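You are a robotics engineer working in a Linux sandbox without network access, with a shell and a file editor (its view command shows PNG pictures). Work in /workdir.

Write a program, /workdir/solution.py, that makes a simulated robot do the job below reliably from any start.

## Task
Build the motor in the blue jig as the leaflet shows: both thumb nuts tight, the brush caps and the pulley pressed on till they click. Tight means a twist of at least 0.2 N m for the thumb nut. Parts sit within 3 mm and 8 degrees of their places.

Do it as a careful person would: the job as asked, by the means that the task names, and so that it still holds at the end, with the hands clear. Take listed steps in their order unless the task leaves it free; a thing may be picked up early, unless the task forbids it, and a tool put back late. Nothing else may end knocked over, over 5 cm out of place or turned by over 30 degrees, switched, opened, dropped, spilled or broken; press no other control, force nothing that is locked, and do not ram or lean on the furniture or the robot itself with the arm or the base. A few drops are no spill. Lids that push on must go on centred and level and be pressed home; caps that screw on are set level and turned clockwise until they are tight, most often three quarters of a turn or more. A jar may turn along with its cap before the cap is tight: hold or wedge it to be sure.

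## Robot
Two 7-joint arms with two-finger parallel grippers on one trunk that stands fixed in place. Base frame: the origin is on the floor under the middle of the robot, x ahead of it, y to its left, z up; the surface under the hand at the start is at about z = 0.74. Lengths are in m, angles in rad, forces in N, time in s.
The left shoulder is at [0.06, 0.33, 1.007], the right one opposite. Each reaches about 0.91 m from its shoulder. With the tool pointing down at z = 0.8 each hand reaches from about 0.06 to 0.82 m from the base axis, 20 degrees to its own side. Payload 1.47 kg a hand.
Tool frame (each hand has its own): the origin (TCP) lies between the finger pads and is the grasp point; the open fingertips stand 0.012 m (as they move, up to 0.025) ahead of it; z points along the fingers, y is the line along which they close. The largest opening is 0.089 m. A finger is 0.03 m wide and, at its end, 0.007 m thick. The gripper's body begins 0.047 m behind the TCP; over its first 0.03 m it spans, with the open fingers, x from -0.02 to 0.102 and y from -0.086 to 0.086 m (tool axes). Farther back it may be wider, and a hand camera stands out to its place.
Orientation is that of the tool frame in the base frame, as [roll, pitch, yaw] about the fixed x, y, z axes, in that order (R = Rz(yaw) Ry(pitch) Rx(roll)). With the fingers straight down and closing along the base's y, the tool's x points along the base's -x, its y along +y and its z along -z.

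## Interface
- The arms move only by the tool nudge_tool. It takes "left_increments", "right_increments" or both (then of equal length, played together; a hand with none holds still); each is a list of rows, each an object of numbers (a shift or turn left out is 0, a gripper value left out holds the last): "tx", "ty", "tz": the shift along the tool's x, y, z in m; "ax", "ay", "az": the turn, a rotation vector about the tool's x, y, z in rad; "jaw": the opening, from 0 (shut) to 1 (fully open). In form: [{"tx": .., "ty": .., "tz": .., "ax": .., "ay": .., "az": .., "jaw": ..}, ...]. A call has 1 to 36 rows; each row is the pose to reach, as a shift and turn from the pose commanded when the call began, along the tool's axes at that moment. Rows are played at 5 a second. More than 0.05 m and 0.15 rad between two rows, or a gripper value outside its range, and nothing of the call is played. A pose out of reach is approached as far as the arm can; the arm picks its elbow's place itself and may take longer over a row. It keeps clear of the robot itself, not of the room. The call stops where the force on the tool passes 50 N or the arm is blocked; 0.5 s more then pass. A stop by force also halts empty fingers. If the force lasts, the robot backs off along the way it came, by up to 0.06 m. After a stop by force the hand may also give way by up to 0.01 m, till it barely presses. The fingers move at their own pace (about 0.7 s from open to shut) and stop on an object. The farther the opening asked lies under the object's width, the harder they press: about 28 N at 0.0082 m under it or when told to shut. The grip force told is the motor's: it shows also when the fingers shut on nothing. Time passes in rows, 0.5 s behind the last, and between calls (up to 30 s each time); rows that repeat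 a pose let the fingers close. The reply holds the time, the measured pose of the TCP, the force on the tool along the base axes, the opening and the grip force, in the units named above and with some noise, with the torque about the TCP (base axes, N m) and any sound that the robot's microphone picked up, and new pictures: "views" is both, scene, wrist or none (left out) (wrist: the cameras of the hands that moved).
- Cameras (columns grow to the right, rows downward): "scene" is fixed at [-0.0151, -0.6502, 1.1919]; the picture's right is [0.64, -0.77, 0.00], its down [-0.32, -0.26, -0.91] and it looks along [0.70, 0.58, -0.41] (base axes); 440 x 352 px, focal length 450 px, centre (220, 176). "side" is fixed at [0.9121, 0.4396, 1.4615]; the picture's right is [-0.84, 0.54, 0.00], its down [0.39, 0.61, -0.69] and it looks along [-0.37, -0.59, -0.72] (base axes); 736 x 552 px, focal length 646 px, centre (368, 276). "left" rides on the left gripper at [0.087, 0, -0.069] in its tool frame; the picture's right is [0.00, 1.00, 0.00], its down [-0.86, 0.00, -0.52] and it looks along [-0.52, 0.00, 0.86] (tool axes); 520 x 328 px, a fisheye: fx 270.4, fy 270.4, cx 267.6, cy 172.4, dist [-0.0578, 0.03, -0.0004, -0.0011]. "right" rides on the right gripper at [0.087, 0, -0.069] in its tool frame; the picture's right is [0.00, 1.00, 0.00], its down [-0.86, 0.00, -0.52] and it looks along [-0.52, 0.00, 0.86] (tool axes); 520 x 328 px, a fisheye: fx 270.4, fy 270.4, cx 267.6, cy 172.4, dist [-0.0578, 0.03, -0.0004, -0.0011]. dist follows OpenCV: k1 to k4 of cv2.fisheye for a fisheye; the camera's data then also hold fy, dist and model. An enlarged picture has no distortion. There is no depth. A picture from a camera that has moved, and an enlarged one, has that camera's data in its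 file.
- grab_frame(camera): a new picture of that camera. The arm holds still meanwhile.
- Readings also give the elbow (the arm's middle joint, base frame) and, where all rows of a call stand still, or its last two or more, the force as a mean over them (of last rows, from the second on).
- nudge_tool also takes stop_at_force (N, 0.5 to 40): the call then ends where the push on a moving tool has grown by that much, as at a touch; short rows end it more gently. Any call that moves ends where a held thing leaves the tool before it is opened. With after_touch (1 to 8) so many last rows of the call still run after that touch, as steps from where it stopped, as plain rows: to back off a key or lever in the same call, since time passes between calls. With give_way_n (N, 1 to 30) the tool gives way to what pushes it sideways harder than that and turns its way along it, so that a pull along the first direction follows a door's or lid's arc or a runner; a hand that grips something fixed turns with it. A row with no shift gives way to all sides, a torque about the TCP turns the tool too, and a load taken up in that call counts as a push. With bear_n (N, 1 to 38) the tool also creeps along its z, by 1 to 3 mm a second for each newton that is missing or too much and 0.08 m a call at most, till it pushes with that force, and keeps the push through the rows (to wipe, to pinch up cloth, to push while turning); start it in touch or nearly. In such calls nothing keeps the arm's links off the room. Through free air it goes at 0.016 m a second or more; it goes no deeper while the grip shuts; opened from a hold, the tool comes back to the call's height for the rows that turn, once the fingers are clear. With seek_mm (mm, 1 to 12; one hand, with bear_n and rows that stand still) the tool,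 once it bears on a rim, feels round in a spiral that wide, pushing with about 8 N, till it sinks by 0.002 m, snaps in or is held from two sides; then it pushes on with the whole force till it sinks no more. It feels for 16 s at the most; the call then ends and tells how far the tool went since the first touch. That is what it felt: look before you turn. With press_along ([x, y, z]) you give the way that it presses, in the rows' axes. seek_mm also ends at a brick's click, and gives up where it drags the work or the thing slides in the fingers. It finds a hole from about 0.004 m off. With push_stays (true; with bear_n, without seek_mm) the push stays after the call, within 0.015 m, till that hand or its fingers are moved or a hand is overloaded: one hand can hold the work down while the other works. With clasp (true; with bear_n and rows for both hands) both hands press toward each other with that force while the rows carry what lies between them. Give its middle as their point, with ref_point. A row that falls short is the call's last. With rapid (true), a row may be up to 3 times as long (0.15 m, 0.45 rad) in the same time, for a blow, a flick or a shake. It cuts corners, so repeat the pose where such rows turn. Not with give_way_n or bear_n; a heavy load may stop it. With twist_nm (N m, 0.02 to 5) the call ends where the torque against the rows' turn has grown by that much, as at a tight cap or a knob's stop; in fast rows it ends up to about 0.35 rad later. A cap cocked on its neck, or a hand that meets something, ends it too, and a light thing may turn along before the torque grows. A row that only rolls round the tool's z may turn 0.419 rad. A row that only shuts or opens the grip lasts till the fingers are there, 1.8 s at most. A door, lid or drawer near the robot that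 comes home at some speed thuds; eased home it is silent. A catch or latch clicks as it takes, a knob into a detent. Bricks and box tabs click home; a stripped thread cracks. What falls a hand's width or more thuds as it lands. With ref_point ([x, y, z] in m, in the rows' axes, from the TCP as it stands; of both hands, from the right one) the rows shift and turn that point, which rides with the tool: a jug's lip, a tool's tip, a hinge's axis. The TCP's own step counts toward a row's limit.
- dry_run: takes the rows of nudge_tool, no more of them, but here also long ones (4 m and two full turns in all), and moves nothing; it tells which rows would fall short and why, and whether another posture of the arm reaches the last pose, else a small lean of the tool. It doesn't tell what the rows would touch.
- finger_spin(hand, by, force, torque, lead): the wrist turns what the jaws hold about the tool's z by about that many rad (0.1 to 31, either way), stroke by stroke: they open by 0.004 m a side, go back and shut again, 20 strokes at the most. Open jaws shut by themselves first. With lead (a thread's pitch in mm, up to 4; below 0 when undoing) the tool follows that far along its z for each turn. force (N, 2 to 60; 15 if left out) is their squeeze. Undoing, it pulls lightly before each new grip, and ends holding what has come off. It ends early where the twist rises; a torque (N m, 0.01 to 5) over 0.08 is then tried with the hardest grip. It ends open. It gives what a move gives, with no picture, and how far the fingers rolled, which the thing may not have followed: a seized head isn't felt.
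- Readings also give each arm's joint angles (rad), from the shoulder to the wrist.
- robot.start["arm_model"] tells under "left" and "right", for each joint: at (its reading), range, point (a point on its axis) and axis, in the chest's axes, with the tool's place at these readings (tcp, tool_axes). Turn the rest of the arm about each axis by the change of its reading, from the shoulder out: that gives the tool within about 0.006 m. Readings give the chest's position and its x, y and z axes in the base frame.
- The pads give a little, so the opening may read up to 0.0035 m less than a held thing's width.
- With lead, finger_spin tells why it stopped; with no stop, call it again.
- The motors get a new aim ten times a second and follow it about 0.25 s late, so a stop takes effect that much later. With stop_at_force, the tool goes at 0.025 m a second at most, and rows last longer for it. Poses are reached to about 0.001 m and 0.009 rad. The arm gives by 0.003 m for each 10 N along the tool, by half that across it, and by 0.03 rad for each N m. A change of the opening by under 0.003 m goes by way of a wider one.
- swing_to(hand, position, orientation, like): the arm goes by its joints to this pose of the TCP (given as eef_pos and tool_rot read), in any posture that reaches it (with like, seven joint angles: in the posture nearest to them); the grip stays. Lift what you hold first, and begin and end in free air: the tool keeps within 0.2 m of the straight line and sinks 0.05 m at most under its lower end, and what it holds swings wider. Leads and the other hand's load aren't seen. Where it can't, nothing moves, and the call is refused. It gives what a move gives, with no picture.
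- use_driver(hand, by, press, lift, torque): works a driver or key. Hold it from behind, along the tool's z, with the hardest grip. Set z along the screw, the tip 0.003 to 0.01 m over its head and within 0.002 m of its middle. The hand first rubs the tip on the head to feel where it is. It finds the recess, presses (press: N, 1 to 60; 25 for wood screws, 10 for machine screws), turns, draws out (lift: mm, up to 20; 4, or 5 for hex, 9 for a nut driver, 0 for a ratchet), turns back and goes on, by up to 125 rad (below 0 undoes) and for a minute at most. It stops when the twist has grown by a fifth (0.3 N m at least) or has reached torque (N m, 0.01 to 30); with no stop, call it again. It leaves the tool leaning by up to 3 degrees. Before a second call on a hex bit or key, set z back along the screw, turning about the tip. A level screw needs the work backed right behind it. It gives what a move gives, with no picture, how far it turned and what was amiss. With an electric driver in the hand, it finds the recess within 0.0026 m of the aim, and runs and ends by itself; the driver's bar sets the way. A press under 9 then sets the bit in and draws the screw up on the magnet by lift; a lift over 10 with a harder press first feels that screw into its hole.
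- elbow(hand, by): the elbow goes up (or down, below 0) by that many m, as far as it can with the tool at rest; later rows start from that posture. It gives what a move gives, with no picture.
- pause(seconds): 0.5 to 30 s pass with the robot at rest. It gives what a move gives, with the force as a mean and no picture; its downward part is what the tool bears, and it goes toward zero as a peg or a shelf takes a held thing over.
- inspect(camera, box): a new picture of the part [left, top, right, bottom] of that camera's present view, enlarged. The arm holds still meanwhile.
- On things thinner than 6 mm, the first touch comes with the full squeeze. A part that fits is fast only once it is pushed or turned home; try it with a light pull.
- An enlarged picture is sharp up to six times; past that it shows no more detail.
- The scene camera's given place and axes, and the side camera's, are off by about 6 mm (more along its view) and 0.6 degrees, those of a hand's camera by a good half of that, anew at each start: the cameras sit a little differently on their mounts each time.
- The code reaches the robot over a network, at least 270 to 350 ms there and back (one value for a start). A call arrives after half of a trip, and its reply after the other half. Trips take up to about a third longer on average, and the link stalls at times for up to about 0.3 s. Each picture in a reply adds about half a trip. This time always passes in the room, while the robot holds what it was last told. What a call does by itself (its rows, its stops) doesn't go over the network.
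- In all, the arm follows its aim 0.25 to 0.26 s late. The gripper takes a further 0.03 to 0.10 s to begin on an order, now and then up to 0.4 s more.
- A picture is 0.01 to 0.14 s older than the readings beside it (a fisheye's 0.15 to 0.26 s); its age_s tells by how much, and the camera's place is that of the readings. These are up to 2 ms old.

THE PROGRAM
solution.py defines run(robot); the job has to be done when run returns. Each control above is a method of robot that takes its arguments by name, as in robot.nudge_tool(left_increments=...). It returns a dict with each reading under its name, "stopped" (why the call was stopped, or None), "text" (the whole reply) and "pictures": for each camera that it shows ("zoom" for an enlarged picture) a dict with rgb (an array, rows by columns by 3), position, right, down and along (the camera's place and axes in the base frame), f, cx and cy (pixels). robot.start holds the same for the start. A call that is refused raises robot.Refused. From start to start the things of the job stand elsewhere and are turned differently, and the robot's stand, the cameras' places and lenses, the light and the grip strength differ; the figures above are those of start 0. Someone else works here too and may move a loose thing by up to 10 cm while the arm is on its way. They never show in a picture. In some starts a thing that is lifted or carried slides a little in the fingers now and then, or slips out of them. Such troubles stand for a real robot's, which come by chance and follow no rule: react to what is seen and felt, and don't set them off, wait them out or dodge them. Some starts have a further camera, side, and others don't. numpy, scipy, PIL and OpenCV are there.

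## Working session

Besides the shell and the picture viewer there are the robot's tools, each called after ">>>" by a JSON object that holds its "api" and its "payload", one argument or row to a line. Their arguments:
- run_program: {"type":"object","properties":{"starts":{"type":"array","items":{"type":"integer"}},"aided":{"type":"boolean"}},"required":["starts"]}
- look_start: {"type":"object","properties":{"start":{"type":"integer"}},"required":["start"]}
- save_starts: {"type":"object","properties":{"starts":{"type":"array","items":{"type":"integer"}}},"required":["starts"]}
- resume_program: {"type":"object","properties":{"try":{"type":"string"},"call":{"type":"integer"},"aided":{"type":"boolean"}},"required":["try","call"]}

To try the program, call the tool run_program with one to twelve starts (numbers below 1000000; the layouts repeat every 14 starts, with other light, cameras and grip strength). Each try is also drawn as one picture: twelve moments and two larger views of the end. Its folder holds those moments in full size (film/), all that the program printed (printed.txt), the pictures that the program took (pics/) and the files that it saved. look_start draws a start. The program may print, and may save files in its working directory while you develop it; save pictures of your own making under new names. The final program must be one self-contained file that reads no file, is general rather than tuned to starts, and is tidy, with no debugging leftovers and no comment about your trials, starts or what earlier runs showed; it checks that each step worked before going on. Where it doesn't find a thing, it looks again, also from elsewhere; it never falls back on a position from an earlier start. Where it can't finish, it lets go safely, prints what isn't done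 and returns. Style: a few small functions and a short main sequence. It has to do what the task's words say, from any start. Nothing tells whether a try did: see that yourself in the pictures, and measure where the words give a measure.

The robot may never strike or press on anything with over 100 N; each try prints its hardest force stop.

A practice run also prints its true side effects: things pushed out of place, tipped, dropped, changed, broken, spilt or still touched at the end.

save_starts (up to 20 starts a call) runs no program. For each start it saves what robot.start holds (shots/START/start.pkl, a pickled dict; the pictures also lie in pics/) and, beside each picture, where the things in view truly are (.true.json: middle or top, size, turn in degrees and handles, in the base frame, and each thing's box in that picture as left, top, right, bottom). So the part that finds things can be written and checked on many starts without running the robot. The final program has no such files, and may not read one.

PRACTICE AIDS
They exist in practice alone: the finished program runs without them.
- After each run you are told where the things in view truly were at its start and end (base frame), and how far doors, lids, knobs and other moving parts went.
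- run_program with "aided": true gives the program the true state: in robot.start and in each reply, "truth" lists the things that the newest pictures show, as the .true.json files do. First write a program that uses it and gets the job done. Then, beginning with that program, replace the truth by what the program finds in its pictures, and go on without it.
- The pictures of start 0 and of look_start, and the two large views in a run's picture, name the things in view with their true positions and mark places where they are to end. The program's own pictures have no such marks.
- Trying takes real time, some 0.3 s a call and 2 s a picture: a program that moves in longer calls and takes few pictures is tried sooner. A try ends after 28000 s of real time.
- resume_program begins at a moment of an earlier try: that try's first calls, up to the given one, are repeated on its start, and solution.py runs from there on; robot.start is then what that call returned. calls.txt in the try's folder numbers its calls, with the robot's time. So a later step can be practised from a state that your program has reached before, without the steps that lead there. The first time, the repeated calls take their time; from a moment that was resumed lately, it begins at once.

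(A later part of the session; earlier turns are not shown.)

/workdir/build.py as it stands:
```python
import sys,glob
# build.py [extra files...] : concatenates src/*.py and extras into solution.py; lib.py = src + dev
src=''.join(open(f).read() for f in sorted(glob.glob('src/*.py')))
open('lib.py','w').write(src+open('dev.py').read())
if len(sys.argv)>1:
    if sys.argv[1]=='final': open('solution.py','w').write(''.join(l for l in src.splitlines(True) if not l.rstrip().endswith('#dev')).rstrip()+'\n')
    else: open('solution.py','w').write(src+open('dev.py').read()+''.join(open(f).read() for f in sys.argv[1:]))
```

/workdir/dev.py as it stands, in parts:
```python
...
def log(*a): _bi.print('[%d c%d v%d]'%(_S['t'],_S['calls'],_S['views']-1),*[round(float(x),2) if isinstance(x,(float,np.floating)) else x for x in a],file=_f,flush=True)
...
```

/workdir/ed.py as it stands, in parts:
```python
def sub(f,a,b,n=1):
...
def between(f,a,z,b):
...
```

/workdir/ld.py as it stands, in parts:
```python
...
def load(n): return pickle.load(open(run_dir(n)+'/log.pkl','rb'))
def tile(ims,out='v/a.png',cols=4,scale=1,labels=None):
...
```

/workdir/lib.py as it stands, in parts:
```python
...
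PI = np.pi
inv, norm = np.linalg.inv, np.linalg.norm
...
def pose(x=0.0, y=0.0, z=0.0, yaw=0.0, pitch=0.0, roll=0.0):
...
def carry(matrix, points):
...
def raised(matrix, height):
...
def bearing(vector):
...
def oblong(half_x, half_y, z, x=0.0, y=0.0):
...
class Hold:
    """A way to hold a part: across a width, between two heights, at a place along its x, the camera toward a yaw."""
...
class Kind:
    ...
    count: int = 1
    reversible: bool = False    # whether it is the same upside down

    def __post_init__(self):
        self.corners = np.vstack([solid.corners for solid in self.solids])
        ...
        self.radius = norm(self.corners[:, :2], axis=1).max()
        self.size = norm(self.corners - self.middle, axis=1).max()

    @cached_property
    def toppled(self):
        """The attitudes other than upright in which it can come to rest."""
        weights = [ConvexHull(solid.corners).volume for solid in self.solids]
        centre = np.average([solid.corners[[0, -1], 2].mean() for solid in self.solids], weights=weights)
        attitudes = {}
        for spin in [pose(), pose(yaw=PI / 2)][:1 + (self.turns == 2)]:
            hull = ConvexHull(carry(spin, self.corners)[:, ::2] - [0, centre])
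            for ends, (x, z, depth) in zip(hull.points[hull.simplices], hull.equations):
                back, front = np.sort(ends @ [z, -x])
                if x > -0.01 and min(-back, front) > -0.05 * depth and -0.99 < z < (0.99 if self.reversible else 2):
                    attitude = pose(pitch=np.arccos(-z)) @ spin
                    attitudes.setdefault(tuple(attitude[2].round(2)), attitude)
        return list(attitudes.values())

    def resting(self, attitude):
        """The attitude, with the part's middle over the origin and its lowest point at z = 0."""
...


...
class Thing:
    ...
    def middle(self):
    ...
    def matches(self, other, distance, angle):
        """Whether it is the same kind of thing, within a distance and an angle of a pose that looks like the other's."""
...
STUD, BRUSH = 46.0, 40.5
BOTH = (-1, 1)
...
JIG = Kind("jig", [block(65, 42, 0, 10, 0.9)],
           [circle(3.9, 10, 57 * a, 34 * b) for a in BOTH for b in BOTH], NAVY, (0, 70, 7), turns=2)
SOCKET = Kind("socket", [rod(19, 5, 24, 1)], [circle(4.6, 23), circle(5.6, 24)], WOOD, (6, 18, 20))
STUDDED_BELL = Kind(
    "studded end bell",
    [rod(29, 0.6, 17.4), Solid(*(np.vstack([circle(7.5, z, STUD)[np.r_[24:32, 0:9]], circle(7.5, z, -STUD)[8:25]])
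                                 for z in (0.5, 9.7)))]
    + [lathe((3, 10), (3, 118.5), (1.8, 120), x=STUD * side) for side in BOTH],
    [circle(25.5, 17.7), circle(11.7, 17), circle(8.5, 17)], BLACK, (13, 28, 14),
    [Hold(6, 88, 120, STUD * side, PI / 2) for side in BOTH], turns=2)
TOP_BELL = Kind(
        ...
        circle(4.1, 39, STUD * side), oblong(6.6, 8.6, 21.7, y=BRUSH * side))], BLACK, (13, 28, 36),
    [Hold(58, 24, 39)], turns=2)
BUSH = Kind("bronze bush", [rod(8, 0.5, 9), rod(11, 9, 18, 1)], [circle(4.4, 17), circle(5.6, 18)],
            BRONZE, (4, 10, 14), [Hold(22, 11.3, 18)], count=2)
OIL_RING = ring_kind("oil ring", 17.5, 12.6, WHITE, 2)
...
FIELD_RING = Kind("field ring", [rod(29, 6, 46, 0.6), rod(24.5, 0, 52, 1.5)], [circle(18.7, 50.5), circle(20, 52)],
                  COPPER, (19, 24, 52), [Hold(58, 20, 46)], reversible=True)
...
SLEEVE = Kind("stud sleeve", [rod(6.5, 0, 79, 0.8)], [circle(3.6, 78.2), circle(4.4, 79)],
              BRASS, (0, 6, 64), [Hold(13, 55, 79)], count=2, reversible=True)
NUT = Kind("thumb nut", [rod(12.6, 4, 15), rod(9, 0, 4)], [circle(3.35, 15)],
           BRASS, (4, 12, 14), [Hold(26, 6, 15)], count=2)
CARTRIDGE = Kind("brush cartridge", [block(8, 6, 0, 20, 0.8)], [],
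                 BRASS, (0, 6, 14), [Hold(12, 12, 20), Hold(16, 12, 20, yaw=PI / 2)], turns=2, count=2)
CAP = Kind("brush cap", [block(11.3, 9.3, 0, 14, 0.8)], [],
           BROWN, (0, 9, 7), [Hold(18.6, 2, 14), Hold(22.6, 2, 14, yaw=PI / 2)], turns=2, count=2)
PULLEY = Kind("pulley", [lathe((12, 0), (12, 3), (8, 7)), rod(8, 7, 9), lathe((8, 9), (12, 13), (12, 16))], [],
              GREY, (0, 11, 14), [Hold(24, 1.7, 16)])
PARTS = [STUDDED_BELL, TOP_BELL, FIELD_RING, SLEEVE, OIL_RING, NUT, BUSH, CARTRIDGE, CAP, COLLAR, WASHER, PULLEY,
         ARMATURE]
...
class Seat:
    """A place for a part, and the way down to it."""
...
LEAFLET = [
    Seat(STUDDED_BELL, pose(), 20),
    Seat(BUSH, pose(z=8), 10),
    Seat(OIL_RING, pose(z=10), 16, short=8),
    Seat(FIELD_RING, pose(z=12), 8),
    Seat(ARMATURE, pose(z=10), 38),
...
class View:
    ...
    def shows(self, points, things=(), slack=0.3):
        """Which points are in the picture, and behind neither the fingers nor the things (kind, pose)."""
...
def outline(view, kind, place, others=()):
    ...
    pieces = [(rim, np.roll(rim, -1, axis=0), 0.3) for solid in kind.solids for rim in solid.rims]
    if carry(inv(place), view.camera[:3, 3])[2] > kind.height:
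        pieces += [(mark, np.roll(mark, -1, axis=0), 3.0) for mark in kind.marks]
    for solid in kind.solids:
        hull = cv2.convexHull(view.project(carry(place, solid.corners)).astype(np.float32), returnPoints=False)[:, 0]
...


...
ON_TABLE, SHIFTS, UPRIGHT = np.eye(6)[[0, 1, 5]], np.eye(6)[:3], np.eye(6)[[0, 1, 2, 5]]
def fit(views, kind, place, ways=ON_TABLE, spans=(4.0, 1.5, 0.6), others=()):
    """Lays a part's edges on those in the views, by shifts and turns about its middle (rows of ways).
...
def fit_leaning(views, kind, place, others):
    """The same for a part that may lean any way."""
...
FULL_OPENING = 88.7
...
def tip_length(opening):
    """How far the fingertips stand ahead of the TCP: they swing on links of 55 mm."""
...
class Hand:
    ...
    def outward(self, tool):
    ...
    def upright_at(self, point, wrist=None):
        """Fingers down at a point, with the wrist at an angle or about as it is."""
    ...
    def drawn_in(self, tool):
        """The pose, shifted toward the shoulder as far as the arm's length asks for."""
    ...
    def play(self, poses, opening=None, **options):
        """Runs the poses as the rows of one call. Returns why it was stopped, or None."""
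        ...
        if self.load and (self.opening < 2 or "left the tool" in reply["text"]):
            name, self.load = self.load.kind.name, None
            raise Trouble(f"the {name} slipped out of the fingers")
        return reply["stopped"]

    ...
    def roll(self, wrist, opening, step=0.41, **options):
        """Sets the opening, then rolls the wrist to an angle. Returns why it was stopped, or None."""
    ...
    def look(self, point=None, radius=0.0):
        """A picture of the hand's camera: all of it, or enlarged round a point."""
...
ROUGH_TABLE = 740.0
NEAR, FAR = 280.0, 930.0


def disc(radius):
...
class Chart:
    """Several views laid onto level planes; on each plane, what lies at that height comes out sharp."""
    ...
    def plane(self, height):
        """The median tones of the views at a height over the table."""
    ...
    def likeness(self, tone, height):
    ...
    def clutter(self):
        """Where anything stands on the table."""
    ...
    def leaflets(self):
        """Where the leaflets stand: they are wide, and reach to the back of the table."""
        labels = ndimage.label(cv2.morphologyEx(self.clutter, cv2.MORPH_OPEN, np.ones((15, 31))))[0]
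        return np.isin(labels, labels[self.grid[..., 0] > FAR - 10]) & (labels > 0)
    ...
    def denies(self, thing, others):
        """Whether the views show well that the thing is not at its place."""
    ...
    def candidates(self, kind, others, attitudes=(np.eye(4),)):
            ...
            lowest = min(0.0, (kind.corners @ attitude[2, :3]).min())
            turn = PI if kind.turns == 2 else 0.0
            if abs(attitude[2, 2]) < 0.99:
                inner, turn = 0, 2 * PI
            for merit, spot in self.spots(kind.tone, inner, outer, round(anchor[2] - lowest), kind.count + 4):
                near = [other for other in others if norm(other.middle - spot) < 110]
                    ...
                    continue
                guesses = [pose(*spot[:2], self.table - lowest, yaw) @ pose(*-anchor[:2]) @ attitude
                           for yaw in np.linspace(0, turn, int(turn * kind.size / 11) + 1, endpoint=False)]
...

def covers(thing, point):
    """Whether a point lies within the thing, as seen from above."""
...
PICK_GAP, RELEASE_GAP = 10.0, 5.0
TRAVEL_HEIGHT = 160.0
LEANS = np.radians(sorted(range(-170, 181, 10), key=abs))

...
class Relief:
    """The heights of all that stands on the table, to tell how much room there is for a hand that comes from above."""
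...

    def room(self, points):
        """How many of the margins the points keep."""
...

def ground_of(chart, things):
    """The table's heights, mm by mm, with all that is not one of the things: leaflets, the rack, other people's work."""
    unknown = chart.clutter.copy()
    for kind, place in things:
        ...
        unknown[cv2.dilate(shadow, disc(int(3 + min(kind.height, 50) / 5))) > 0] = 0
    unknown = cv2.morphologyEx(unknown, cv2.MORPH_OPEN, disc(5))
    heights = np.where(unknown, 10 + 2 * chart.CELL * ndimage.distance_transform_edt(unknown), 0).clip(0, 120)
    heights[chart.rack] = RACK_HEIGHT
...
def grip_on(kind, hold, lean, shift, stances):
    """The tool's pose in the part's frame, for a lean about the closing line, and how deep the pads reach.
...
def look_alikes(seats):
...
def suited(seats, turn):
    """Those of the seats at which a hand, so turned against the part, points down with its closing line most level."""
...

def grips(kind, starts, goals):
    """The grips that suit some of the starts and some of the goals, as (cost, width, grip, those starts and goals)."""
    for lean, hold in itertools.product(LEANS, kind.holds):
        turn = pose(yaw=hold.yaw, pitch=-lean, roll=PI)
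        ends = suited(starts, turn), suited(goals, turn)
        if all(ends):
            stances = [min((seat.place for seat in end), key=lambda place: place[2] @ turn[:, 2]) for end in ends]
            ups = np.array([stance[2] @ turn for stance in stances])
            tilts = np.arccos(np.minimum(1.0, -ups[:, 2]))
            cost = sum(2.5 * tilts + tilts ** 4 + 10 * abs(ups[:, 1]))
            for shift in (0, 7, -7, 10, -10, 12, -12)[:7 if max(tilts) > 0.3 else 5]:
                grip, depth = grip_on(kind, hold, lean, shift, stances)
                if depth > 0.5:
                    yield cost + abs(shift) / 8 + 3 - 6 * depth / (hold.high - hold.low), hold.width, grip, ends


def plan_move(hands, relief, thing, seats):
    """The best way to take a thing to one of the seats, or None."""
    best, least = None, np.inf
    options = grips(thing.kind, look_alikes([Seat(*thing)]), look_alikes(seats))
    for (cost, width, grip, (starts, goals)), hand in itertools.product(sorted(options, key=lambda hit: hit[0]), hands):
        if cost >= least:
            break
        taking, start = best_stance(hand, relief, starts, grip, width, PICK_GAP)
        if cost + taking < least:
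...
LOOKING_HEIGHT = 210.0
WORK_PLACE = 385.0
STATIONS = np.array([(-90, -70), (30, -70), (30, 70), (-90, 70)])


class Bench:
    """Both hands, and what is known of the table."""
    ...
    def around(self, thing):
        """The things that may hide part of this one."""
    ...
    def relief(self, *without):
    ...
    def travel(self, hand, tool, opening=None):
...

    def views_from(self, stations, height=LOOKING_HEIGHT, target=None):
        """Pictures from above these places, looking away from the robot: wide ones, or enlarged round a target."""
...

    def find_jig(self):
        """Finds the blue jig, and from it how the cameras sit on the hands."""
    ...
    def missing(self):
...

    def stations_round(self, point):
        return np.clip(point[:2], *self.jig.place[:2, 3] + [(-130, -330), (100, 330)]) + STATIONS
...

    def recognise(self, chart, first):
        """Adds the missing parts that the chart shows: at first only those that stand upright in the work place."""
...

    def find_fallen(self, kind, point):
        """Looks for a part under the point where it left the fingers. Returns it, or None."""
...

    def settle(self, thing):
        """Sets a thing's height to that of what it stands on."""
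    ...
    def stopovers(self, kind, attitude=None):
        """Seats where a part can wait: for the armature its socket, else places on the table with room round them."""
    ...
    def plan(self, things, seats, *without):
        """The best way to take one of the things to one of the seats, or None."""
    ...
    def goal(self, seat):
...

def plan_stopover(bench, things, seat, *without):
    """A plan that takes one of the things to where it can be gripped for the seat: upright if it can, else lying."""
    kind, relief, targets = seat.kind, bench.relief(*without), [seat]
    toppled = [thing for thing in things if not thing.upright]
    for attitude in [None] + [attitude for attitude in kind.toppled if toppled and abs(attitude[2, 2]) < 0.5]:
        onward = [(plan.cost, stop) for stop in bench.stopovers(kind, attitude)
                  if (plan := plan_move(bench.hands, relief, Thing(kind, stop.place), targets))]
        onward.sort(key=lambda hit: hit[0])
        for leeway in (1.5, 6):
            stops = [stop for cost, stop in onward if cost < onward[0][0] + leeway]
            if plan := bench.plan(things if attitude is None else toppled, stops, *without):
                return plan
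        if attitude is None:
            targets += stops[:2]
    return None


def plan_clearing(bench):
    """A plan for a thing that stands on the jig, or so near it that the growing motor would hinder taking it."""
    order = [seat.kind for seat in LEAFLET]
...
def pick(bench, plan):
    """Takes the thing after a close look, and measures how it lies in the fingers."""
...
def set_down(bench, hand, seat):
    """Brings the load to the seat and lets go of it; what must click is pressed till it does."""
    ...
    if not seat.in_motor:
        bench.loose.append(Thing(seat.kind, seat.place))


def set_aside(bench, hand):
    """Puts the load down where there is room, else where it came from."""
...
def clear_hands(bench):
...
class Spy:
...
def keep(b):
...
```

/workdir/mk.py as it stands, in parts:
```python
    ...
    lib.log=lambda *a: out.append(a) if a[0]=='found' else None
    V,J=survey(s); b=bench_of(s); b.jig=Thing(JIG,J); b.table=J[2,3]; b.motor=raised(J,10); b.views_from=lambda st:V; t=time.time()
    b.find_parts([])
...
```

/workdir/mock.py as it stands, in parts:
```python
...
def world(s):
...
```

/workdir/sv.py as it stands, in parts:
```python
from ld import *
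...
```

View /workdir/v/a.png

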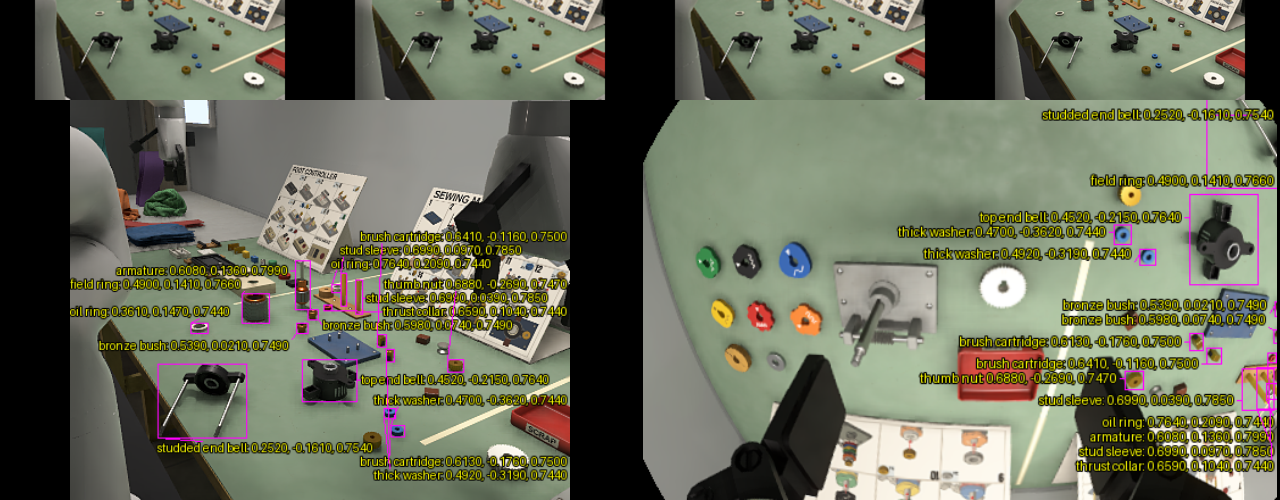

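```bash
cd /workdir && cp -r src src_017 && cat ed.py && cat > t.py <<'E'
from ed import *
# ---- parts
sub('b_parts','''    reversible: bool = False    # whether it is the same upside down
''','''    reversible: bool = False    # whether it is the same upside down
    under: tuple = ()           # further edges that show from below
''')
sub('b_parts','''        self.size = norm(self.corners - self.middle, axis=1).max()
''','''        self.size = norm(self.corners - self.middle, axis=1).max()
        volumes = [ConvexHull(solid.corners).volume for solid in self.solids]
        self.area = 1.3 * sum(volumes) ** (2 / 3)
        self.centre = np.average([solid.corners[[0, -1], 2].mean() for solid in self.solids], weights=volumes)
        self.flips = [pose(), pose(z=self.height, roll=PI)][:1 + self.reversible]
        if self.reversible:
            self.under = [carry(self.flips[1], mark) for mark in self.marks]
''')
sub('b_parts','''        weights = [ConvexHull(solid.corners).volume for solid in self.solids]
        centre = np.average([solid.corners[[0, -1], 2].mean() for solid in self.solids], weights=weights)
''','')
sub('b_parts','- [0, centre])','- [0, self.centre])')
sub('b_parts','[Hold(6, 88, 120, STUD * side, PI / 2) for side in BOTH]','[Hold(6, low, low + 32, STUD * side, PI / 2) for low in (88, 24) for side in BOTH]')
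# ---- views
sub('c_view','''    if carry(inv(place), view.camera[:3, 3])[2] > kind.height:
        pieces += [(mark, np.roll(mark, -1, axis=0), 3.0) for mark in kind.marks]
''','''    eye = carry(inv(place), view.camera[:3, 3])[2]
    marks = kind.marks if eye > kind.height else kind.under if eye < 0 else ()
    pieces += [(mark, np.roll(mark, -1, axis=0), 3.0) for mark in marks]
''')
# ---- planning
between('f_plan','    def room(self, points):','def ground_of','''    def under(self, points):
        """The heights under the points, for each of the margins."""
        cells = np.clip(np.rint(points[..., :2] - self.corner).astype(int), 0, np.array(self.layers[0].shape) - 1)
        return (layer[cells[..., 0], cells[..., 1]] for layer in self.layers)

    def room(self, points):
        """How many of the margins the points keep."""
        return len(list(itertools.takewhile(lambda heights: np.all(points[:, 2] >= heights + 0.8), self.under(points))))


''')
sub('f_plan','''    unknown = cv2.morphologyEx(unknown, cv2.MORPH_OPEN, disc(5))
''','''    inside = abs(chart.grid[..., 1] - chart.grid[..., 1].mean()) < WORK_PLACE
    unknown[inside] = cv2.morphologyEx(unknown, cv2.MORPH_OPEN, disc(5))[inside]
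''')
between('f_plan','def grips(','def plan_move','''def grips(kind, starts, goals):
    """The grips that suit some of the starts and some of the goals, as (cost, width, grip, those starts and goals).

    Over the table the fingers may stand out under a part that they have turned; it then falls the last bit.
    """
    for lean, hold in itertools.product(LEANS, kind.holds):
        turn = pose(yaw=hold.yaw, pitch=-lean, roll=PI)
        ends = suited(starts, turn), suited(goals, turn)
        if not all(ends):
            continue
        stances = [min((seat.place for seat in end), key=lambda place: place[2] @ turn[:, 2]) for end in ends]
        ups = np.array([stance[2] @ turn for stance in stances])
        tilts = np.arccos(np.minimum(1.0, -ups[:, 2]))
        cost = sum(2.5 * tilts + tilts ** 4 + 10 * abs(ups[:, 1]))
        for shift in (0, 7, -7, 10, -10, 12, -12, 14, -14)[:9 if max(tilts) > 0.6 else 7 if max(tilts) > 0.3 else 5]:
            grip, depth = grip_on(kind, hold, lean, shift, stances if goals[0].entry else stances[:1])
            tips = carry(stances[1] @ grip, oblong(15, hold.width / 2 + 12, tip_length(hold.width)))
            fall = max(0.0, carry(stances[1], kind.corners)[:, 2].min() + 1.7 - tips[:, 2].min()) * (not goals[0].entry)
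            if depth > 0.5 and fall < MOST_FALL:
                yield (cost + abs(shift) / 8 + 3 - 6 * depth / (hold.high - hold.low) + fall / 3, hold.width, grip,
                       (ends[0], [replace(seat, short=fall) for seat in ends[1]] if fall > 0.1 else ends[1]))


''')
sub('f_plan','TRAVEL_HEIGHT = 160.0\n','TRAVEL_HEIGHT, MOST_FALL = 160.0, 15.0\n')
sub('f_plan','''    options = grips(thing.kind, look_alikes([Seat(*thing)]), look_alikes(seats))
''','''    origins = [Seat(thing.kind, thing.place @ flip) for flip in thing.kind.flips]
    options = grips(thing.kind, look_alikes([seat for seat in origins if seat.place[2, 2] > -0.5 or len(origins) < 2]),
                    look_alikes(seats))
''')
sub('g_bench','WORK_PLACE = 385.0\n','')
sub('e_find','NEAR, FAR = 280.0, 930.0\n','NEAR, FAR = 200.0, 930.0\nWORK_PLACE = 385.0      # how far it reaches to either side of the jig\n')
E
python3 t.py; python3 build.py; python3 -c "
from lib import *
for k in PARTS: print(k.name,round(k.area),round(k.centre,1),[short(a)[3:].round().tolist() for a in k.toppled],[round(np.degrees(np.arccos(a[2,2]))) for a in k.toppled])"
```

```text
def sub(f,a,b,n=1):
    f='/workdir/src/'+f+'.py'; s=open(f).read()
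    assert s.count(a)==n,(f,s.count(a),a)
    open(f,'w').write(s.replace(a,b))
def between(f,a,z,b):
    f='/workdir/src/'+f+'.py'; s=open(f).read()
    i=s.index(a); j=s.index(z,i+1) if z else len(s)
    open(f,'w').write(s[:i]+b+s[j:])
studded end bell 2090 13.4 [[180.0, 0.0, 180.0], [180.0, 88.0, 180.0], [90.0, 0.0, 90.0], [104.0, 0.0, 90.0]] [180, 92, 90, 104]
top end bell 3246 20.8 [[180.0, 0.0, 180.0], [150.0, 0.0, 90.0]] [180, 150]
field ring 4414 26.5 [[0.0, 49.0, 0.0], [-0.0, 90.0, 0.0], [180.0, 49.0, 180.0]] [49, 90, 131]
stud sleeve 608 39.9 [[-0.0, 90.0, 0.0]] [90]
oil ring 469 4.4 [[-0.0, 90.0, 0.0]] [90]
thumb nut 451 8.3 [[-0.0, 90.0, 0.0], [180.0, 0.0, 180.0]] [90, 180]
bronze bush 364 10.6 [[0.0, 72.0, 0.0], [180.0, 0.0, 180.0], [-0.0, 90.0, 0.0]] [72, 180, 90]
brush cartridge 309 10.4 [[-0.0, 90.0, 0.0], [180.0, 0.0, 180.0], [90.0, 0.0, 90.0]] [90, 180, 90]
brush cap 406 7.4 [[180.0, 0.0, 180.0], [-0.0, 90.0, 0.0], [90.0, 0.0, 90.0]] [180, 90, 90]
thrust collar 193 4.4 [[-0.0, 90.0, 0.0]] [90]
thick washer 193 4.4 [[-0.0, 90.0, 0.0]] [90]
pulley 411 8.0 [[-0.0, 90.0, 0.0], [180.0, 0.0, 180.0]] [90, 180]
armature 1617 41.5 [[-0.0, 90.0, 0.0]] [90]
```

```bash
cd /workdir && cat > t.py <<'E'
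from ed import *
between('b_parts','    @cached_property\n    def toppled','    def resting','''    @cached_property
    def toppled(self):
        """The attitudes other than upright in which it can come to rest, those on its side first."""
        faces = ConvexHull(self.corners - self.centre).equations
        attitudes = {}
        for x, y, z, depth in faces:
            steady = np.all(faces @ [-depth * x, -depth * y, -depth * z, 1] < 1e-6) and -depth < 40
            if steady and -0.99 < z < (0.1 if self.reversible else 2):
                spin = 0.0 if self.turns > 2 or z > 0.99 else round(np.degrees(bearing((x, -y)))) % 180
                attitudes[round(abs(z), 1), z > 0.1, spin // 20] = pose(pitch=np.arccos(-z)) @ pose(yaw=np.radians(spin))
        return [attitudes[key] for key in sorted(attitudes)]

''')
sub('b_parts','''        self.centre = np.average([solid.corners[[0, -1], 2].mean() for solid in self.solids], weights=volumes)
''','''        self.centre = np.r_[0, 0, np.average([solid.corners[[0, -1], 2].mean() for solid in self.solids], 0, volumes)]
''')
E
python3 t.py; python3 build.py; python3 -c "
from lib import *
for k in PARTS: print(k.name,[(round(np.degrees(np.arccos(a[2,2]))),round(np.degrees(bearing(-a[2])))) for a in k.toppled])"
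```

```text
studded end bell [(90, -73), (90, -96), (90, -118), (102, -84)]
top end bell [(57, -28), (57, -152), (55, -28), (55, -152), (150, -73), (150, -84), (150, -107), (180, 0)]
field ring [(90, 0), (49, 0)]
stud sleeve [(90, 0)]
oil ring [(90, 0)]
thumb nut [(90, 0), (48, 0), (180, 0)]
bronze bush [(90, 0), (73, 0), (180, 0)]
brush cartridge [(90, 0), (90, -90), (180, 0)]
brush cap [(90, 0), (90, -90), (180, 0)]
thrust collar [(90, 0)]
thick washer [(90, 0)]
pulley [(90, 0), (180, 0)]
armature [(90, 0)]
```

```bash
cd /workdir && cat > t.py <<'E'
from ed import *
between('b_parts','    @cached_property\n    def toppled','    def resting','')
sub('b_parts','''    under: tuple = ()           # further edges that show from below
''','''    under: tuple = ()           # further edges that show from below
    rests: tuple = ((90, 0),)   # how it may lie after a fall: its tilt, and its turn about its own z, in degrees
''')
sub('b_parts','''        self.flips =''','''        self.toppled = [pose(pitch=tilt) @ pose(yaw=turn) for tilt, turn in np.radians(self.rests)]
        self.flips =''')
sub('b_parts','''for low in (88, 24) for side in BOTH], turns=2)''','''for low in (88, 24) for side in BOTH], turns=2,
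    rests=((104, 90), (92, 68), (92, 112)))''')
sub('b_parts','''    [Hold(58, 24, 39)], turns=2)''','''    [Hold(58, 24, 39)], turns=2, rests=((56, 28), (56, 152), (150, 90), (170, 0)))''')
sub('b_parts','''[Hold(22, 11.3, 18)], count=2)''','''[Hold(22, 11.3, 18)], count=2, rests=((90, 0), (73, 0), (180, 0)))''')
sub('b_parts','''[Hold(26, 6, 15)], count=2)''','''[Hold(26, 6, 15)], count=2, rests=((90, 0), (48, 0), (180, 0)))''')
sub('b_parts','''Hold(16, 12, 20, yaw=PI / 2)], turns=2, count=2)''','''Hold(16, 12, 20, yaw=PI / 2)], turns=2, count=2,
                 rests=((90, 90), (90, 0), (180, 0)))''')
sub('b_parts','''Hold(22.6, 2, 14, yaw=PI / 2)], turns=2, count=2)''','''Hold(22.6, 2, 14, yaw=PI / 2)], turns=2, count=2,
           rests=((90, 90), (90, 0), (180, 0)))''')
sub('b_parts','''[Hold(24, 1.7, 16)])''','''[Hold(24, 1.7, 16)], rests=((90, 0), (180, 0)))''')
E
python3 t.py; python3 build.py; cat > plant.py <<'E'
# offline: righting plans for toppled parts in a recorded world
from mock import *
lib.log=lambda *a:None
s=int(sys.argv[1]); rng=np.random.default_rng(s)
for kind in [K[n] for n in K if any(a in n for a in sys.argv[2:])] or PARTS:
  for rest,att in zip(kind.rests,kind.toppled):
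    b=world(s); stage=[q.kind for q in LEAFLET].index(kind); b.built=LEAFLET[:stage]
    for q in LEAFLET[:stage+1]: b.loose.remove([t for t in b.loose if t.kind is q.kind][0])
    b.loose=[t for t in b.loose if not covers(b.jig,t.middle)]; rel=b.relief()
    while True:
        T=pose(rng.uniform(330,700),b.jig.place[1,3]+rng.uniform(-250,250),b.table,rng.uniform(0,7))@kind.resting(att)
        if rel.room(carry(raised(T,1),kind.corners)*[1,1,0]+[0,0,b.table+1])>=2: break
    b.loose.append(Thing(kind,T)); out=[]; t0=time.time()
    for _ in range(5):
        th=b.loose[-1]; seat=replace(LEAFLET[stage],place=b.motor@LEAFLET[stage].place)
        p=b.plan([th],[seat]) or plan_stopover(b,[th],seat)
        if not p: out.append('NONE'); break
        out.append('%s%.0f l%.0f>%s f%.0f'%(p.hand.name[0],p.cost,np.degrees(np.arccos(-(p.start@p.grip)[2,2])),'M' if p.goal.in_motor else round(np.degrees(np.arccos(np.clip(p.goal.place[2,2],-1,1)))),p.goal.short))
        if p.goal.in_motor: break
        b.loose[-1]=Thing(kind,p.goal.place)
    print(kind.name,rest,T[:2,3].round(),' | '.join(out),round(time.time()-t0),'s',flush=True)
E
OMP_NUM_THREADS=1 timeout 550 python3 plant.py 9 bush nut cap cartridge pulley > o1 2>&1 & OMP_NUM_THREADS=1 timeout 550 python3 plant.py 9 bell field sleeve oil washer armature > o2 2>&1; wait; cat o1 o2
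```

```text
thumb nut (90, 0) [656. -95.] r8 l30>0 f6 | r1 l0>M f6 2 s
thumb nut (48, 0) [612. 113.] l7 l18>M f6 0 s
thumb nut (180, 0) [648. 215.] l10 l60>90 f7 | l8 l30>0 f6 | r1 l0>M f6 7 s
bronze bush (90, 0) [484.  -6.] l3 l0>73 f0 | l9 l73>M f0 8 s
bronze bush (73, 0) [325. 166.] l5 l33>0 f0 | l1 l0>M f0 1 s
bronze bush (180, 0) [620. -87.] NONE 8 s
brush cartridge (90, 90) [444. 117.] l8 l70>0 f0 | l3 l0>M f0 2 s
brush cartridge (90, 0) [611. 244.] l11 l30>0 f7 | r4 l0>M f0 2 s
brush cartridge (180, 0) [657. 212.] NONE 4 s
brush cap (90, 90) [529. 213.] l12 l40>0 f13 | l5 l0>M f8 4 s
brush cap (90, 0) [474.  60.] l10 l60>0 f10 | l5 l0>M f8 4 s
brush cap (180, 0) [ 623. -147.] NONE 6 s
pulley (90, 0) [372. 230.] l9 l40>0 f5 | l1 l0>M f2 1 s
pulley (180, 0) [414. -56.] l10 l60>90 f4 | l9 l40>0 f5 | l1 l0>M f2 11 s
studded end bell (104, 90) [284. 138.] l9 l44>M f0 0 s
studded end bell (92, 68) [463.  70.] l11 l47>M f0 0 s
studded end bell (92, 112) [487. 182.] l12 l38>M f0 0 s
top end bell (56, 28) [487.  63.] l8 l56>M f0 0 s
top end bell (56, 152) [ 605. -156.] r11 l26>M f0 0 s
top end bell (150, 90) [369. 227.] NONE 1 s
top end bell (170, 0) [ 615. -206.] NONE 1 s
field ring (90, 0) [ 617. -110.] r13 l10>M f0 1 s
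stud sleeve (90, 0) [ 345. -278.] r13 l70>M f0 0 s
oil ring (90, 0) [ 600. -239.] r9 l50>0 f10 | l2 l0>M f8 2 s
thick washer (90, 0) [ 346. -182.] r11 l60>0 f13 | r2 lnan>M f0 2 s
armature (90, 0) [580. 203.] l12 l10>M f0 0 s
```

```bash
cd /workdir && cat > t.py <<'E'
from ed import *
between('h_work','def plan_stopover','def plan_clearing','''def plan_stopover(bench, things, seat, *without):
    """A plan that takes one of the things to where it can be gripped for the seat.

    A toppled one is stood up, or else laid so that it can be stood up next.
    """
    kind, relief, targets = seat.kind, bench.relief(*without), [[seat]]
    for attitude in [None] + kind.toppled:
        onward = [(plan.cost, stop) for stop in bench.stopovers(kind, attitude) for goals in targets
                  if things and (plan := plan_move(bench.hands, relief, Thing(kind, stop.place), goals))]
        for leeway in (1.5, 6):
            stops = [stop for cost, stop in onward if cost < min(hit[0] for hit in onward) + leeway]
            if plan := bench.plan(things, stops, *without):
                return plan
        targets.append(stops)
        things = [thing for thing in things if not thing.upright]
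    return None


''')
sub('b_parts','[Hold(58, 24, 39)], turns=2, rests','[Hold(58, 24, 39), Hold(58, 2, 24, yaw=PI / 2)], turns=2, rests')
E
python3 t.py; python3 build.py; OMP_NUM_THREADS=1 timeout 550 python3 plant.py 9 bush nut cap cartridge pulley > o1 2>&1 & OMP_NUM_THREADS=1 timeout 550 python3 plant.py 4 bell field sleeve armature bush > o2 2>&1; wait; cat o1 o2; cat x_mot.py | head -50
```

```text
thumb nut (90, 0) [656. -95.] r8 l30>0 f6 | r1 l0>M f6 2 s
thumb nut (48, 0) [612. 113.] l7 l18>M f6 0 s
thumb nut (180, 0) [648. 215.] l10 l60>90 f7 | l8 l30>0 f6 | r1 l0>M f6 12 s
bronze bush (90, 0) [484.  -6.] l2 l0>90 f0 | r8 l30>0 f2 | r1 l0>M f0 11 s
bronze bush (73, 0) [325. 166.] l5 l33>0 f0 | l1 l0>M f0 1 s
bronze bush (180, 0) [620. -87.] r12 l50>90 f10 | l7 l30>0 f2 | r1 l0>M f0 11 s
brush cartridge (90, 90) [444. 117.] l8 l70>0 f0 | l3 l0>M f0 2 s
brush cartridge (90, 0) [611. 244.] l11 l30>0 f7 | r4 l0>M f0 2 s
brush cartridge (180, 0) [657. 212.] l13 l60>90 f13 | r8 l60>0 f3 | l3 l0>M f0 9 s
brush cap (90, 90) [529. 213.] l12 l40>0 f13 | l5 l0>M f8 4 s
brush cap (90, 0) [474.  60.] l10 l60>0 f10 | l5 l0>M f8 4 s
brush cap (180, 0) [ 623. -147.] r13 l50>90 f9 | r12 l40>0 f13 | l5 l0>M f8 13 s
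pulley (90, 0) [372. 230.] l9 l40>0 f5 | l1 l0>M f2 2 s
pulley (180, 0) [414. -56.] l10 l60>90 f4 | l9 l40>0 f5 | l1 l0>M f2 12 s
studded end bell (104, 90) [383. 116.] r8 l54>M f0 0 s
studded end bell (92, 68) [372. 148.] r11 l47>M f0 0 s
studded end bell (92, 112) [450. -49.] r10 l47>M f0 0 s
top end bell (56, 28) [ 375. -143.] r9 l26>M f0 0 s
top end bell (56, 152) [362. 224.] l8 l56>M f0 0 s
top end bell (150, 90) [466. -84.] NONE 216 s
top end bell (170, 0) [366. -48.] NONE 184 s
field ring (90, 0) [ 647. -142.] r14 l10>M f0 0 s
stud sleeve (90, 0) [625.  27.] l14 l10>M f0 0 s
bronze bush (90, 0) [460.  79.] r7 l60>0 f1 | r1 l0>M f0 1 s
bronze bush (73, 0) [365. -51.] l4 l23>0 f1 | l1 l0>M f0 1 s
bronze bush (180, 0) [372.  89.] r11 l60>90 f7 | l7 l60>0 f1 | l1 l0>M f0 9 s
armature (90, 0) [ 425. -155.] r8 l20>M f0 0 s
def run(robot):
    robot=Spy(robot); H=[Hand(robot,n) for n in('left','right')]
    D=[1,1,1,1e3,1e3,1e3]
    for h in H:
        for o in H:
            if o is not h: o.park()
        st=dict(aim=h.tool.copy())
        def play(P,tag,**k):
            rows=[dict(zip(ROW_KEYS,(untwist(inv(st['aim'])@t)/[1e3,1e3,1e3,1,1,1]).tolist())) for t in P]
            r=h.read(robot.nudge_tool(**{h.name+'_increments':rows},**k)); st['aim']=P[-1]
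            e=np.r_[(h.tool-P[-1])[:3,3],untwist(h.tool@inv(P[-1]))[3:]*1e3]
            log(tag,e.round(1),np.array(r[h.name+'_joint angles']) if tag in('go','20') else '')
        for k,(x,y,w) in enumerate([(564,0,2.5),(400,200,1),(564,-100,-1),(700,200,0),(350,0,-2),(564,0,2.5)]):
            T=tool_pose((x,y*h.side,940),0); T=tool_pose(T[:3,3],h.outward(T)-h.side*w)
            if k==3:
                r=h.read(robot.swing_to(hand=h.name,position=(T[:3,3]/1e3).tolist(),orientation=Rotation.from_matrix(T[:3,:3]).as_euler('xyz').tolist(),like=[-h.side*h.outward(T),.5,0,1.8,0,1,h.side*h.wrist_at(T)])); st['aim']=T
                log('swing',untwist(inv(T)@h.tool)*D,r[h.name+'_joint angles'])
            else: play(h.way_to(T,40)[:36],'go')
            a=lambda *z:[raised(st['aim'],q) for q in z]
            play(a(-20,-40),'20')
            play(a(0,0,0),'rest')
            play(a(-3),'3')
            play(a(-3),'3')
            if k in(0,3):
                play(a(-5,-10,-15),'5s',stop_at_force=6)
                play(a(-3,-6,-9),'3s',stop_at_force=6)
                play(a(-1.5,-3,-4.5),'1.5s',stop_at_force=6)
                play(a(3,0),'bob')
                play(a(6,0),'bob6')
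            play(h.way_to(T,30),'up')
```

```bash
cd /workdir && cat > t.py <<'E'
from ed import *
between('e_find','    @cached_property\n    def clutter','    @cached_property\n    def leaflets','''    def clutter(self, height=7):
        """Where anything but the table shows."""
        tones = self.plane(height)
        strange = (norm(tones[..., 1:], axis=2) > 0.1) | (tones[..., 0] < -0.8)
        return cv2.morphologyEx(np.uint8(ndimage.binary_fill_holes(strange)), cv2.MORPH_OPEN, disc(3))

''')
sub('e_find','cv2.morphologyEx(self.clutter,','cv2.morphologyEx(self.clutter(),')
sub('f_plan','chart.clutter.copy()','chart.clutter()')
between('e_find','                guesses = [pose(*spot[:2], self.table - lowest','def covers','''                support, thing = laid_at(views, kind, pose(*-anchor) @ attitude, spot, near)
                found.append((support * merit ** 0.25, thing))
                log('   cand', kind.name, merit, support, short(thing.place))  #dev
        return sorted(found, key=lambda hit: -hit[0])

    def news(self, kind, height, bare, alike):
        """The patches on a plane that may be a lost part, as (merit, point), the best first.

        They lie where the table should be bare, or have the part's tone and are clear of other things of that tone.
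        """
        like = ndimage.binary_fill_holes(self.likeness(kind.tone, height) > 0.15) & (alike < self.table + height)
        labels, count = ndimage.label(cv2.morphologyEx(like | self.clutter(height) & bare, cv2.MORPH_OPEN, disc(2)))
        found = []
        for label in range(1, count + 1):
            patch = labels == label
            share = patch.sum() * self.CELL ** 2 / kind.area
            found.append((min(share, 1.2, 3 / share) * (0.5 + like[patch].mean()),
                          np.r_[self.grid[patch].mean(axis=0), self.table + height]))
        return sorted((spot for spot in found if spot[0] > 0.15), key=lambda spot: -spot[0])

    def fallen(self, kind, others, *expected):
        """The best guess, as (support, thing), for a part that may lie any way up, at any height, and lean."""
        aloft = [spot for height in range(20, 141, 6) for spot in self.news(kind, height, *expected)]
        aloft.sort(key=lambda spot: -spot[0])
        guesses = []
        for attitude in map(kind.resting, [pose()] + kind.toppled):
            anchor = carry(attitude, kind.centre)
            for _, spot in self.news(kind, round(anchor[2]), *expected)[:2] + aloft[:1]:
                guesses.append(laid_at(self.views, kind, pose(*-anchor) @ attitude, spot, others, kind.size / 6 + 4))
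                log('   guess', kind.name, _, spot, guesses[-1][0], short(guesses[-1][1].place))  #dev
        found = [(0.0, None)]
        for _, thing in sorted(guesses, key=lambda hit: -hit[0])[:4]:
            thing.place, support = fit_leaning(self.views, *thing, others)
            log('   lean', kind.name, support, short(thing.place))  #dev
            if not any(thing.matches(other, 5, 3) for other in others):
                found.append((support, thing))
        return max(found, key=lambda hit: hit[0])


def laid_at(views, kind, attitude, spot, others, span=6):
    """The best fit, as (support, thing), of a part in this attitude at a spot, turned any way about the vertical."""
    turn = 2 * PI if abs(attitude[2, 2]) < 0.99 else PI if kind.turns == 2 else 0.0
    yaws = np.linspace(0, turn, int(turn * max(kind.size, 16) / 11) + 1, endpoint=False)
    place = max((fit(views[:3], kind, pose(*spot, yaw) @ attitude, spans=(span,)) for yaw in yaws), key=lambda hit: hit[1])[0]
    place = fit(views, kind, place, SHIFTS, (kind.height / 10 + 2, 2), others)[0]
    place, support = fit(views, kind, place, UPRIGHT, (1.5,), others)
    return support, Thing(kind, place)


''')
sub('e_find','''            turn = PI if kind.turns == 2 else 0.0
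            if abs(attitude[2, 2]) < 0.99:
                inner, turn = 0, 2 * PI
''','''            inner *= abs(attitude[2, 2]) > 0.99
''')
# ---- bench
sub('g_bench','STATIONS = np.array([(-90, -70), (30, -70), (30, 70), (-90, 70)])\n','')
between('g_bench','    def views_from','    def find_jig','''    def views_from(self, stations, height=LOOKING_HEIGHT, away=True):
        """Wide pictures from above these places, looking away from the robot or toward it."""
        views = []
        for x, y in stations:
            hand, point = self.hands[int(y < 0)], np.array([x, y, self.table + height])
            wrist = np.clip(np.copysign(PI, hand.wrist) * away - hand.outward(pose(*point)), -2.85, 2.85)
            self.travel(hand, hand.drawn_in(hand.upright_at(point, wrist)), FULL_OPENING)
            views.append(hand.look())
        return views

    def close_views(self, point):
        """Enlarged pictures of what lies round a point, from four sides."""
        over = np.r_[np.clip(point[:2], *self.jig.place[:2, 3] + [(-260, -380), (90, 380)]), self.table + LOOKING_HEIGHT]
        hand, views = self.hands[int(over[1] < 0)], []
        for wrist in np.copysign(1, hand.wrist) * np.array([2.4, 0.8, -0.8, -2.4]):
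            self.travel(hand, hand.drawn_in(hand.upright_at(over, wrist) @ pose(40)), FULL_OPENING)
            views.append(hand.look(point, 110))
        return views

''')
between('g_bench','    def stations_round','    def recognise','''    def surveys(self):
        """Charts of the whole work place, each from other places than the last."""
        x, y = self.jig.place[:2, 3]
        for width, rows, away in ((320, (-220, -100, 20, 130), True), (320, (-170, -40), False), (400, (-160, -40, 80), True)):
            lanes = sorted(y + np.arange(-width, width + 1, 160), key=lambda lane: (lane * self.hand.side < 0, abs(lane)))
            stations = [(x + row, lane) for index, lane in enumerate(lanes) for row in rows[::1 - 2 * (index % 2)]]
            yield Chart(self.views_from(stations, away=away), self.table, (NEAR, y - 500), (FAR, y + 500), self.chart)

    def find_parts(self, wanted):
        """Looks for the loose parts, from more and more places till those of the wanted kinds are found."""
        for chart in self.surveys():
            self.loose = [thing for thing in self.loose if not chart.denies(thing, self.around(thing))]
            log('missing', [kind.name for kind in self.missing()])  #dev
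            if not self.chart:
                self.chart, self.corner = chart, chart.grid[0, 0]
                self.recognise(chart, first=True)
            self.recognise(chart, first=False)
            self.ground = ground_of(self.chart, [self.jig] + self.ever_seen)
            if not set(wanted) & set(self.missing()):
                return

''')
between('g_bench','    def find_fallen','    def settle','''    def expected(self, chart, kind):
        """Where on the chart the table should be bare, and how high things stand that look like this kind."""
        alike = [thing for thing in self.things() if norm(np.subtract(thing.kind.tone, kind.tone) * [0.4, 1, 1]) < 0.4]
        return (list(self.relief().under(chart.grid))[-1] < self.table + 1,
                list(Relief(self.corner, self.ground, alike).under(chart.grid))[1])

    def examine(self, kind, point):
        """The best guess, as (support, thing), for how a part lies near a point."""
        chart = Chart(self.close_views(point), self.table, point[:2] - 110, point[:2] + 110)
        others = [other for other in self.things() if norm(other.middle[:2] - point[:2]) < 180]
        keep(self, kind, point)  #dev
        return chart.fallen(kind, others, *self.expected(chart, kind))

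    def likely_spots(self, kind, points):
        """Where to look for a lost part: at these points, then wherever a survey shows something new."""
        yield from points
        for chart in self.surveys():
            spots = chart.news(kind, 10, *self.expected(chart, kind))
            spots.sort(key=lambda spot: -spot[0] / (300 + norm(spot[1] - points[0])))
            log('  news', [(round(m, 2), p[:2].round().tolist()) for m, p in spots[:5]])  #dev
            yield from (spot for _, spot in spots[:2])

    def find_lost(self, kind, *points):
        """Looks for a part that has fallen or was moved, till it is seen well. Returns it, or None."""
        best = 0.45, None
        for spot in self.likely_spots(kind, points):
            best = max(best, self.examine(kind, spot), key=lambda hit: hit[0])
            log('  lost', spot.round(), best[0], best[1] and short(best[1].place))  #dev
            if best[0] > 0.62:
                break
        return best[1]

''')
E
python3 t.py; cat >> dev.py <<'E'
_keep0=keep
def keep(b,kind=None,point=None):
    _keep0(b)
    if kind is not None:
        f='state%d.pkl'%_S['calls']; S=_pk.load(open(f,'rb')); _os.remove(f); _pk.dump(dict(S,kind=kind.name,point=point,view=_S['views']),open('exam%d.pkl'%_S['calls'],'wb'))
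def restore(b,S):
    K={k.name:k for k in PARTS+[SOCKET,JIG]}
    for h,(m,g) in zip(b.hands,S['mounts']): h.mount,h.given_mount=m,g
    b.jig=Thing(JIG,S['jig']); b.table=S['jig'][2,3]; b.motor=S['motor']; b.built=LEAFLET[:S['built']]; b.corner=S['corner']
    b.loose=[Thing(K[n],p) for n,p in S['loose']]; b.ever_seen=[Thing(K[n],p) for n,p in S['seen']]; b.ground=np.float32(cv2.imdecode(S['ground'],-1))+np.float32(b.table)
    b.hand=[h for h in b.hands if h.name==S['hand']][0]
E
grep -n "find_fallen\|def recover" -A3 src/h_work.py | head -30
```

```text
210:def recover(bench, plan, seat):
211-    """After a move has failed: empties the hand, and looks where things are now.
212-
213-    Returns the part's pose if it turns out to sit at the seat.
--
218:    fallen = hand.origin and kind in bench.missing() and bench.find_fallen(kind, point)
219-    if bench.built:
220-        bench.view_motor(bench.built)
221-    else:
```

```bash
cd /workdir && cat > t.py <<'E'
from ed import *
sub('d_hand','''            name, self.load = self.load.kind.name, None
''','''            name, self.load = self.load.kind.name, None
            self.play([raised(self.aim, 2)] * 2, 6)
''')
sub('h_work','''        bench.loose.append(Thing(seat.kind, seat.place))
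''','''        thing = Thing(seat.kind, seat.place)
        if thing := thing if thing.upright and not seat.short else bench.find_lost(seat.kind, thing.middle):
            bench.loose.append(thing)
''')
sub('h_work','''    fallen = hand.origin and kind in bench.missing() and bench.find_fallen(kind, point)
''','''    fallen = kind in bench.missing() and bench.find_lost(kind, point, plan.thing.middle, bench.motor[:3, 3])
''')
sub('g_bench','''        yield from points
''','''        yield from (point for index, point in enumerate(points)
                    if all(norm((point - earlier)[:2]) > 60 for earlier in points[:index]))
''')
sub('g_bench','views.append(hand.look(point, 110))','views.append(hand.look(np.r_[point[:2], self.table + 30], 110))')
sub('g_bench','norm(spot[1] - points[0])','norm((spot[1] - points[0])[:2])')
E
python3 t.py; cat > x_flip.py <<'E'

# ---- development: lay parts down and stand them up again
def run(robot):
    robot=Spy(robot); b=Bench(robot); b.find_jig(); b.find_parts(PARTS)
    p=[t for t in b.loose if t.kind is STUDDED_BELL][0].middle[:2]
    jobs=[PULLEY,SLEEVE]
    for q,j in (((440,14),[STUDDED_BELL,BUSH]),((472,-158),[NUT,FIELD_RING]),((463,77),[CAP,CARTRIDGE])):
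        if norm(p-q)<15: jobs=j
    G={}
    def lost(kind,point):
        ch=Chart(b.close_views(point),b.table,point[:2]-110,point[:2]+110); keep(b,kind,point)
        P=G['goal']; e=b.expected(ch,kind); a=carry(P,kind.centre); sp=ch.news(kind,round(a[2]-b.table),*e)
        hits=[fit_leaning(ch.views,kind,pose(*(s-a)[:2])@P,[]) for s in [a]+[s for _,s in sp[:1]]]
        Q,s=max(hits,key=lambda h:h[1]); log('  EXPECT',short(P),'got',s,short(Q),'tilt',np.degrees(np.arccos(np.clip(Q[2,2],-1,1))),'off',(carry(Q,kind.centre)-a))
        if s>.62: return Thing(kind,Q)
        s2,t=ch.fallen(kind,b.things(),*e); log('  FALLEN',s2,t and short(t.place))
        return t if s2>s else Thing(kind,Q)
    b.find_lost=lost
    for kind in jobs:
        th=min((t for t in b.loose if t.kind is kind),key=lambda t:t.middle[0])
        for att in [kind.toppled[0]]+([kind.toppled[-1],kind.toppled[0]] if kind.rests[-1][0]==180 else [])+[None]:
            try:
                plan=b.plan([th],b.stopovers(kind,att))
                if not plan: log('NOPLAN',kind.name); break
                log('STEP',kind.name,plan.hand.name,plan.cost,'grip',short(plan.grip),'tilts',[round(np.degrees(np.arccos(-(T@plan.grip)[2,2]))) for T in (plan.start,plan.goal.place)],'fall',plan.goal.short)
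                G['goal']=plan.goal.place; pick(b,plan); log('  weight',plan.hand.force,plan.hand.torque); set_down(b,plan.hand,plan.goal); th=b.loose[-1]
            except Trouble as t:
                log('TROUBLE',t)
                if b.hand.load: set_aside(b,b.hand)
                break
            except Exception: log(_tb.format_exc()); return
    clear_hands(b)
E
python3 build.py x_flip.py; OMP_NUM_THREADS=1 python3 mk.py 7 9
```

```text
Traceback (most recent call last):
  File "/workdir/mk.py", line 12, in <module>
    b.find_parts([])
    ~~~~~~~~~~~~^^^^
  File "/workdir/lib.py", line 1164, in find_parts
    for chart in self.surveys():
                 ~~~~~~~~~~~~^^
  File "/workdir/lib.py", line 1160, in surveys
    yield Chart(self.views_from(stations, away=away), self.table, (NEAR, y - 500), (FAR, y + 500), self.chart)
                ~~~~~~~~~~~~~~~^^^^^^^^^^^^^^^^^^^^^
TypeError: <lambda>() got an unexpected keyword argument 'away'
```

```bash
cd /workdir && sed -i 's/b.views_from=lambda st:V/b.views_from=lambda st,**k:V/' mk.py && (OMP_NUM_THREADS=1 python3 mk.py 0 1 2 3 4 5 6 > o1 2>&1 & OMP_NUM_THREADS=1 python3 mk.py 7 8 9 10 11 12 13 > o2 2>&1; wait; cat o1 o2); python3 - <<'E'
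import pickle,ld,numpy as np
ims=[]
for s in (0,7,9,10):
    c,g,t=pickle.load(open('v/w%d.pkl'%s,'rb')); ims.append(ld.u8(np.sqrt(g-g.min())*20)[::-2,::-2])
ld.tile(ims,cols=2)
E
```

```text
0 17 missing [] []
1 18 missing [] [('armature', np.float64(0.66), [535.0, -48.0, 749.0, 0.0, 0.0, 0.0])]
2 16 missing [] []
3 17 missing [] []
4 15 missing [] [('pulley', np.float64(0.59), [819.0, 220.0, 739.0, 0.0, 0.0, 0.0])]
5 15 missing [] [('armature', np.float64(0.67), [580.0, 44.0, 750.0, 0.0, 0.0, 0.0])]
6 16 missing [] []
7 23 missing [] [('armature', np.float64(0.54), [737.0, 194.0, 757.0, -34.0, 90.0, 0.0])]
8 17 missing [] []
9 17 missing [] []
10 15 missing [] [('top end bell', np.float64(0.58), [521.0, -320.0, 739.0, 0.0, 0.0, 45.0]), ('thrust collar', np.float64(0.59), [811.0, -298.0, 739.0, 0.0, 0.0, 0.0])]
11 14 missing [] []
12 15 missing [] []
13 16 missing [] [('thrust collar', np.float64(0.6), [762.0, -112.0, 740.0, 0.0, 0.0, 0.0])]
```

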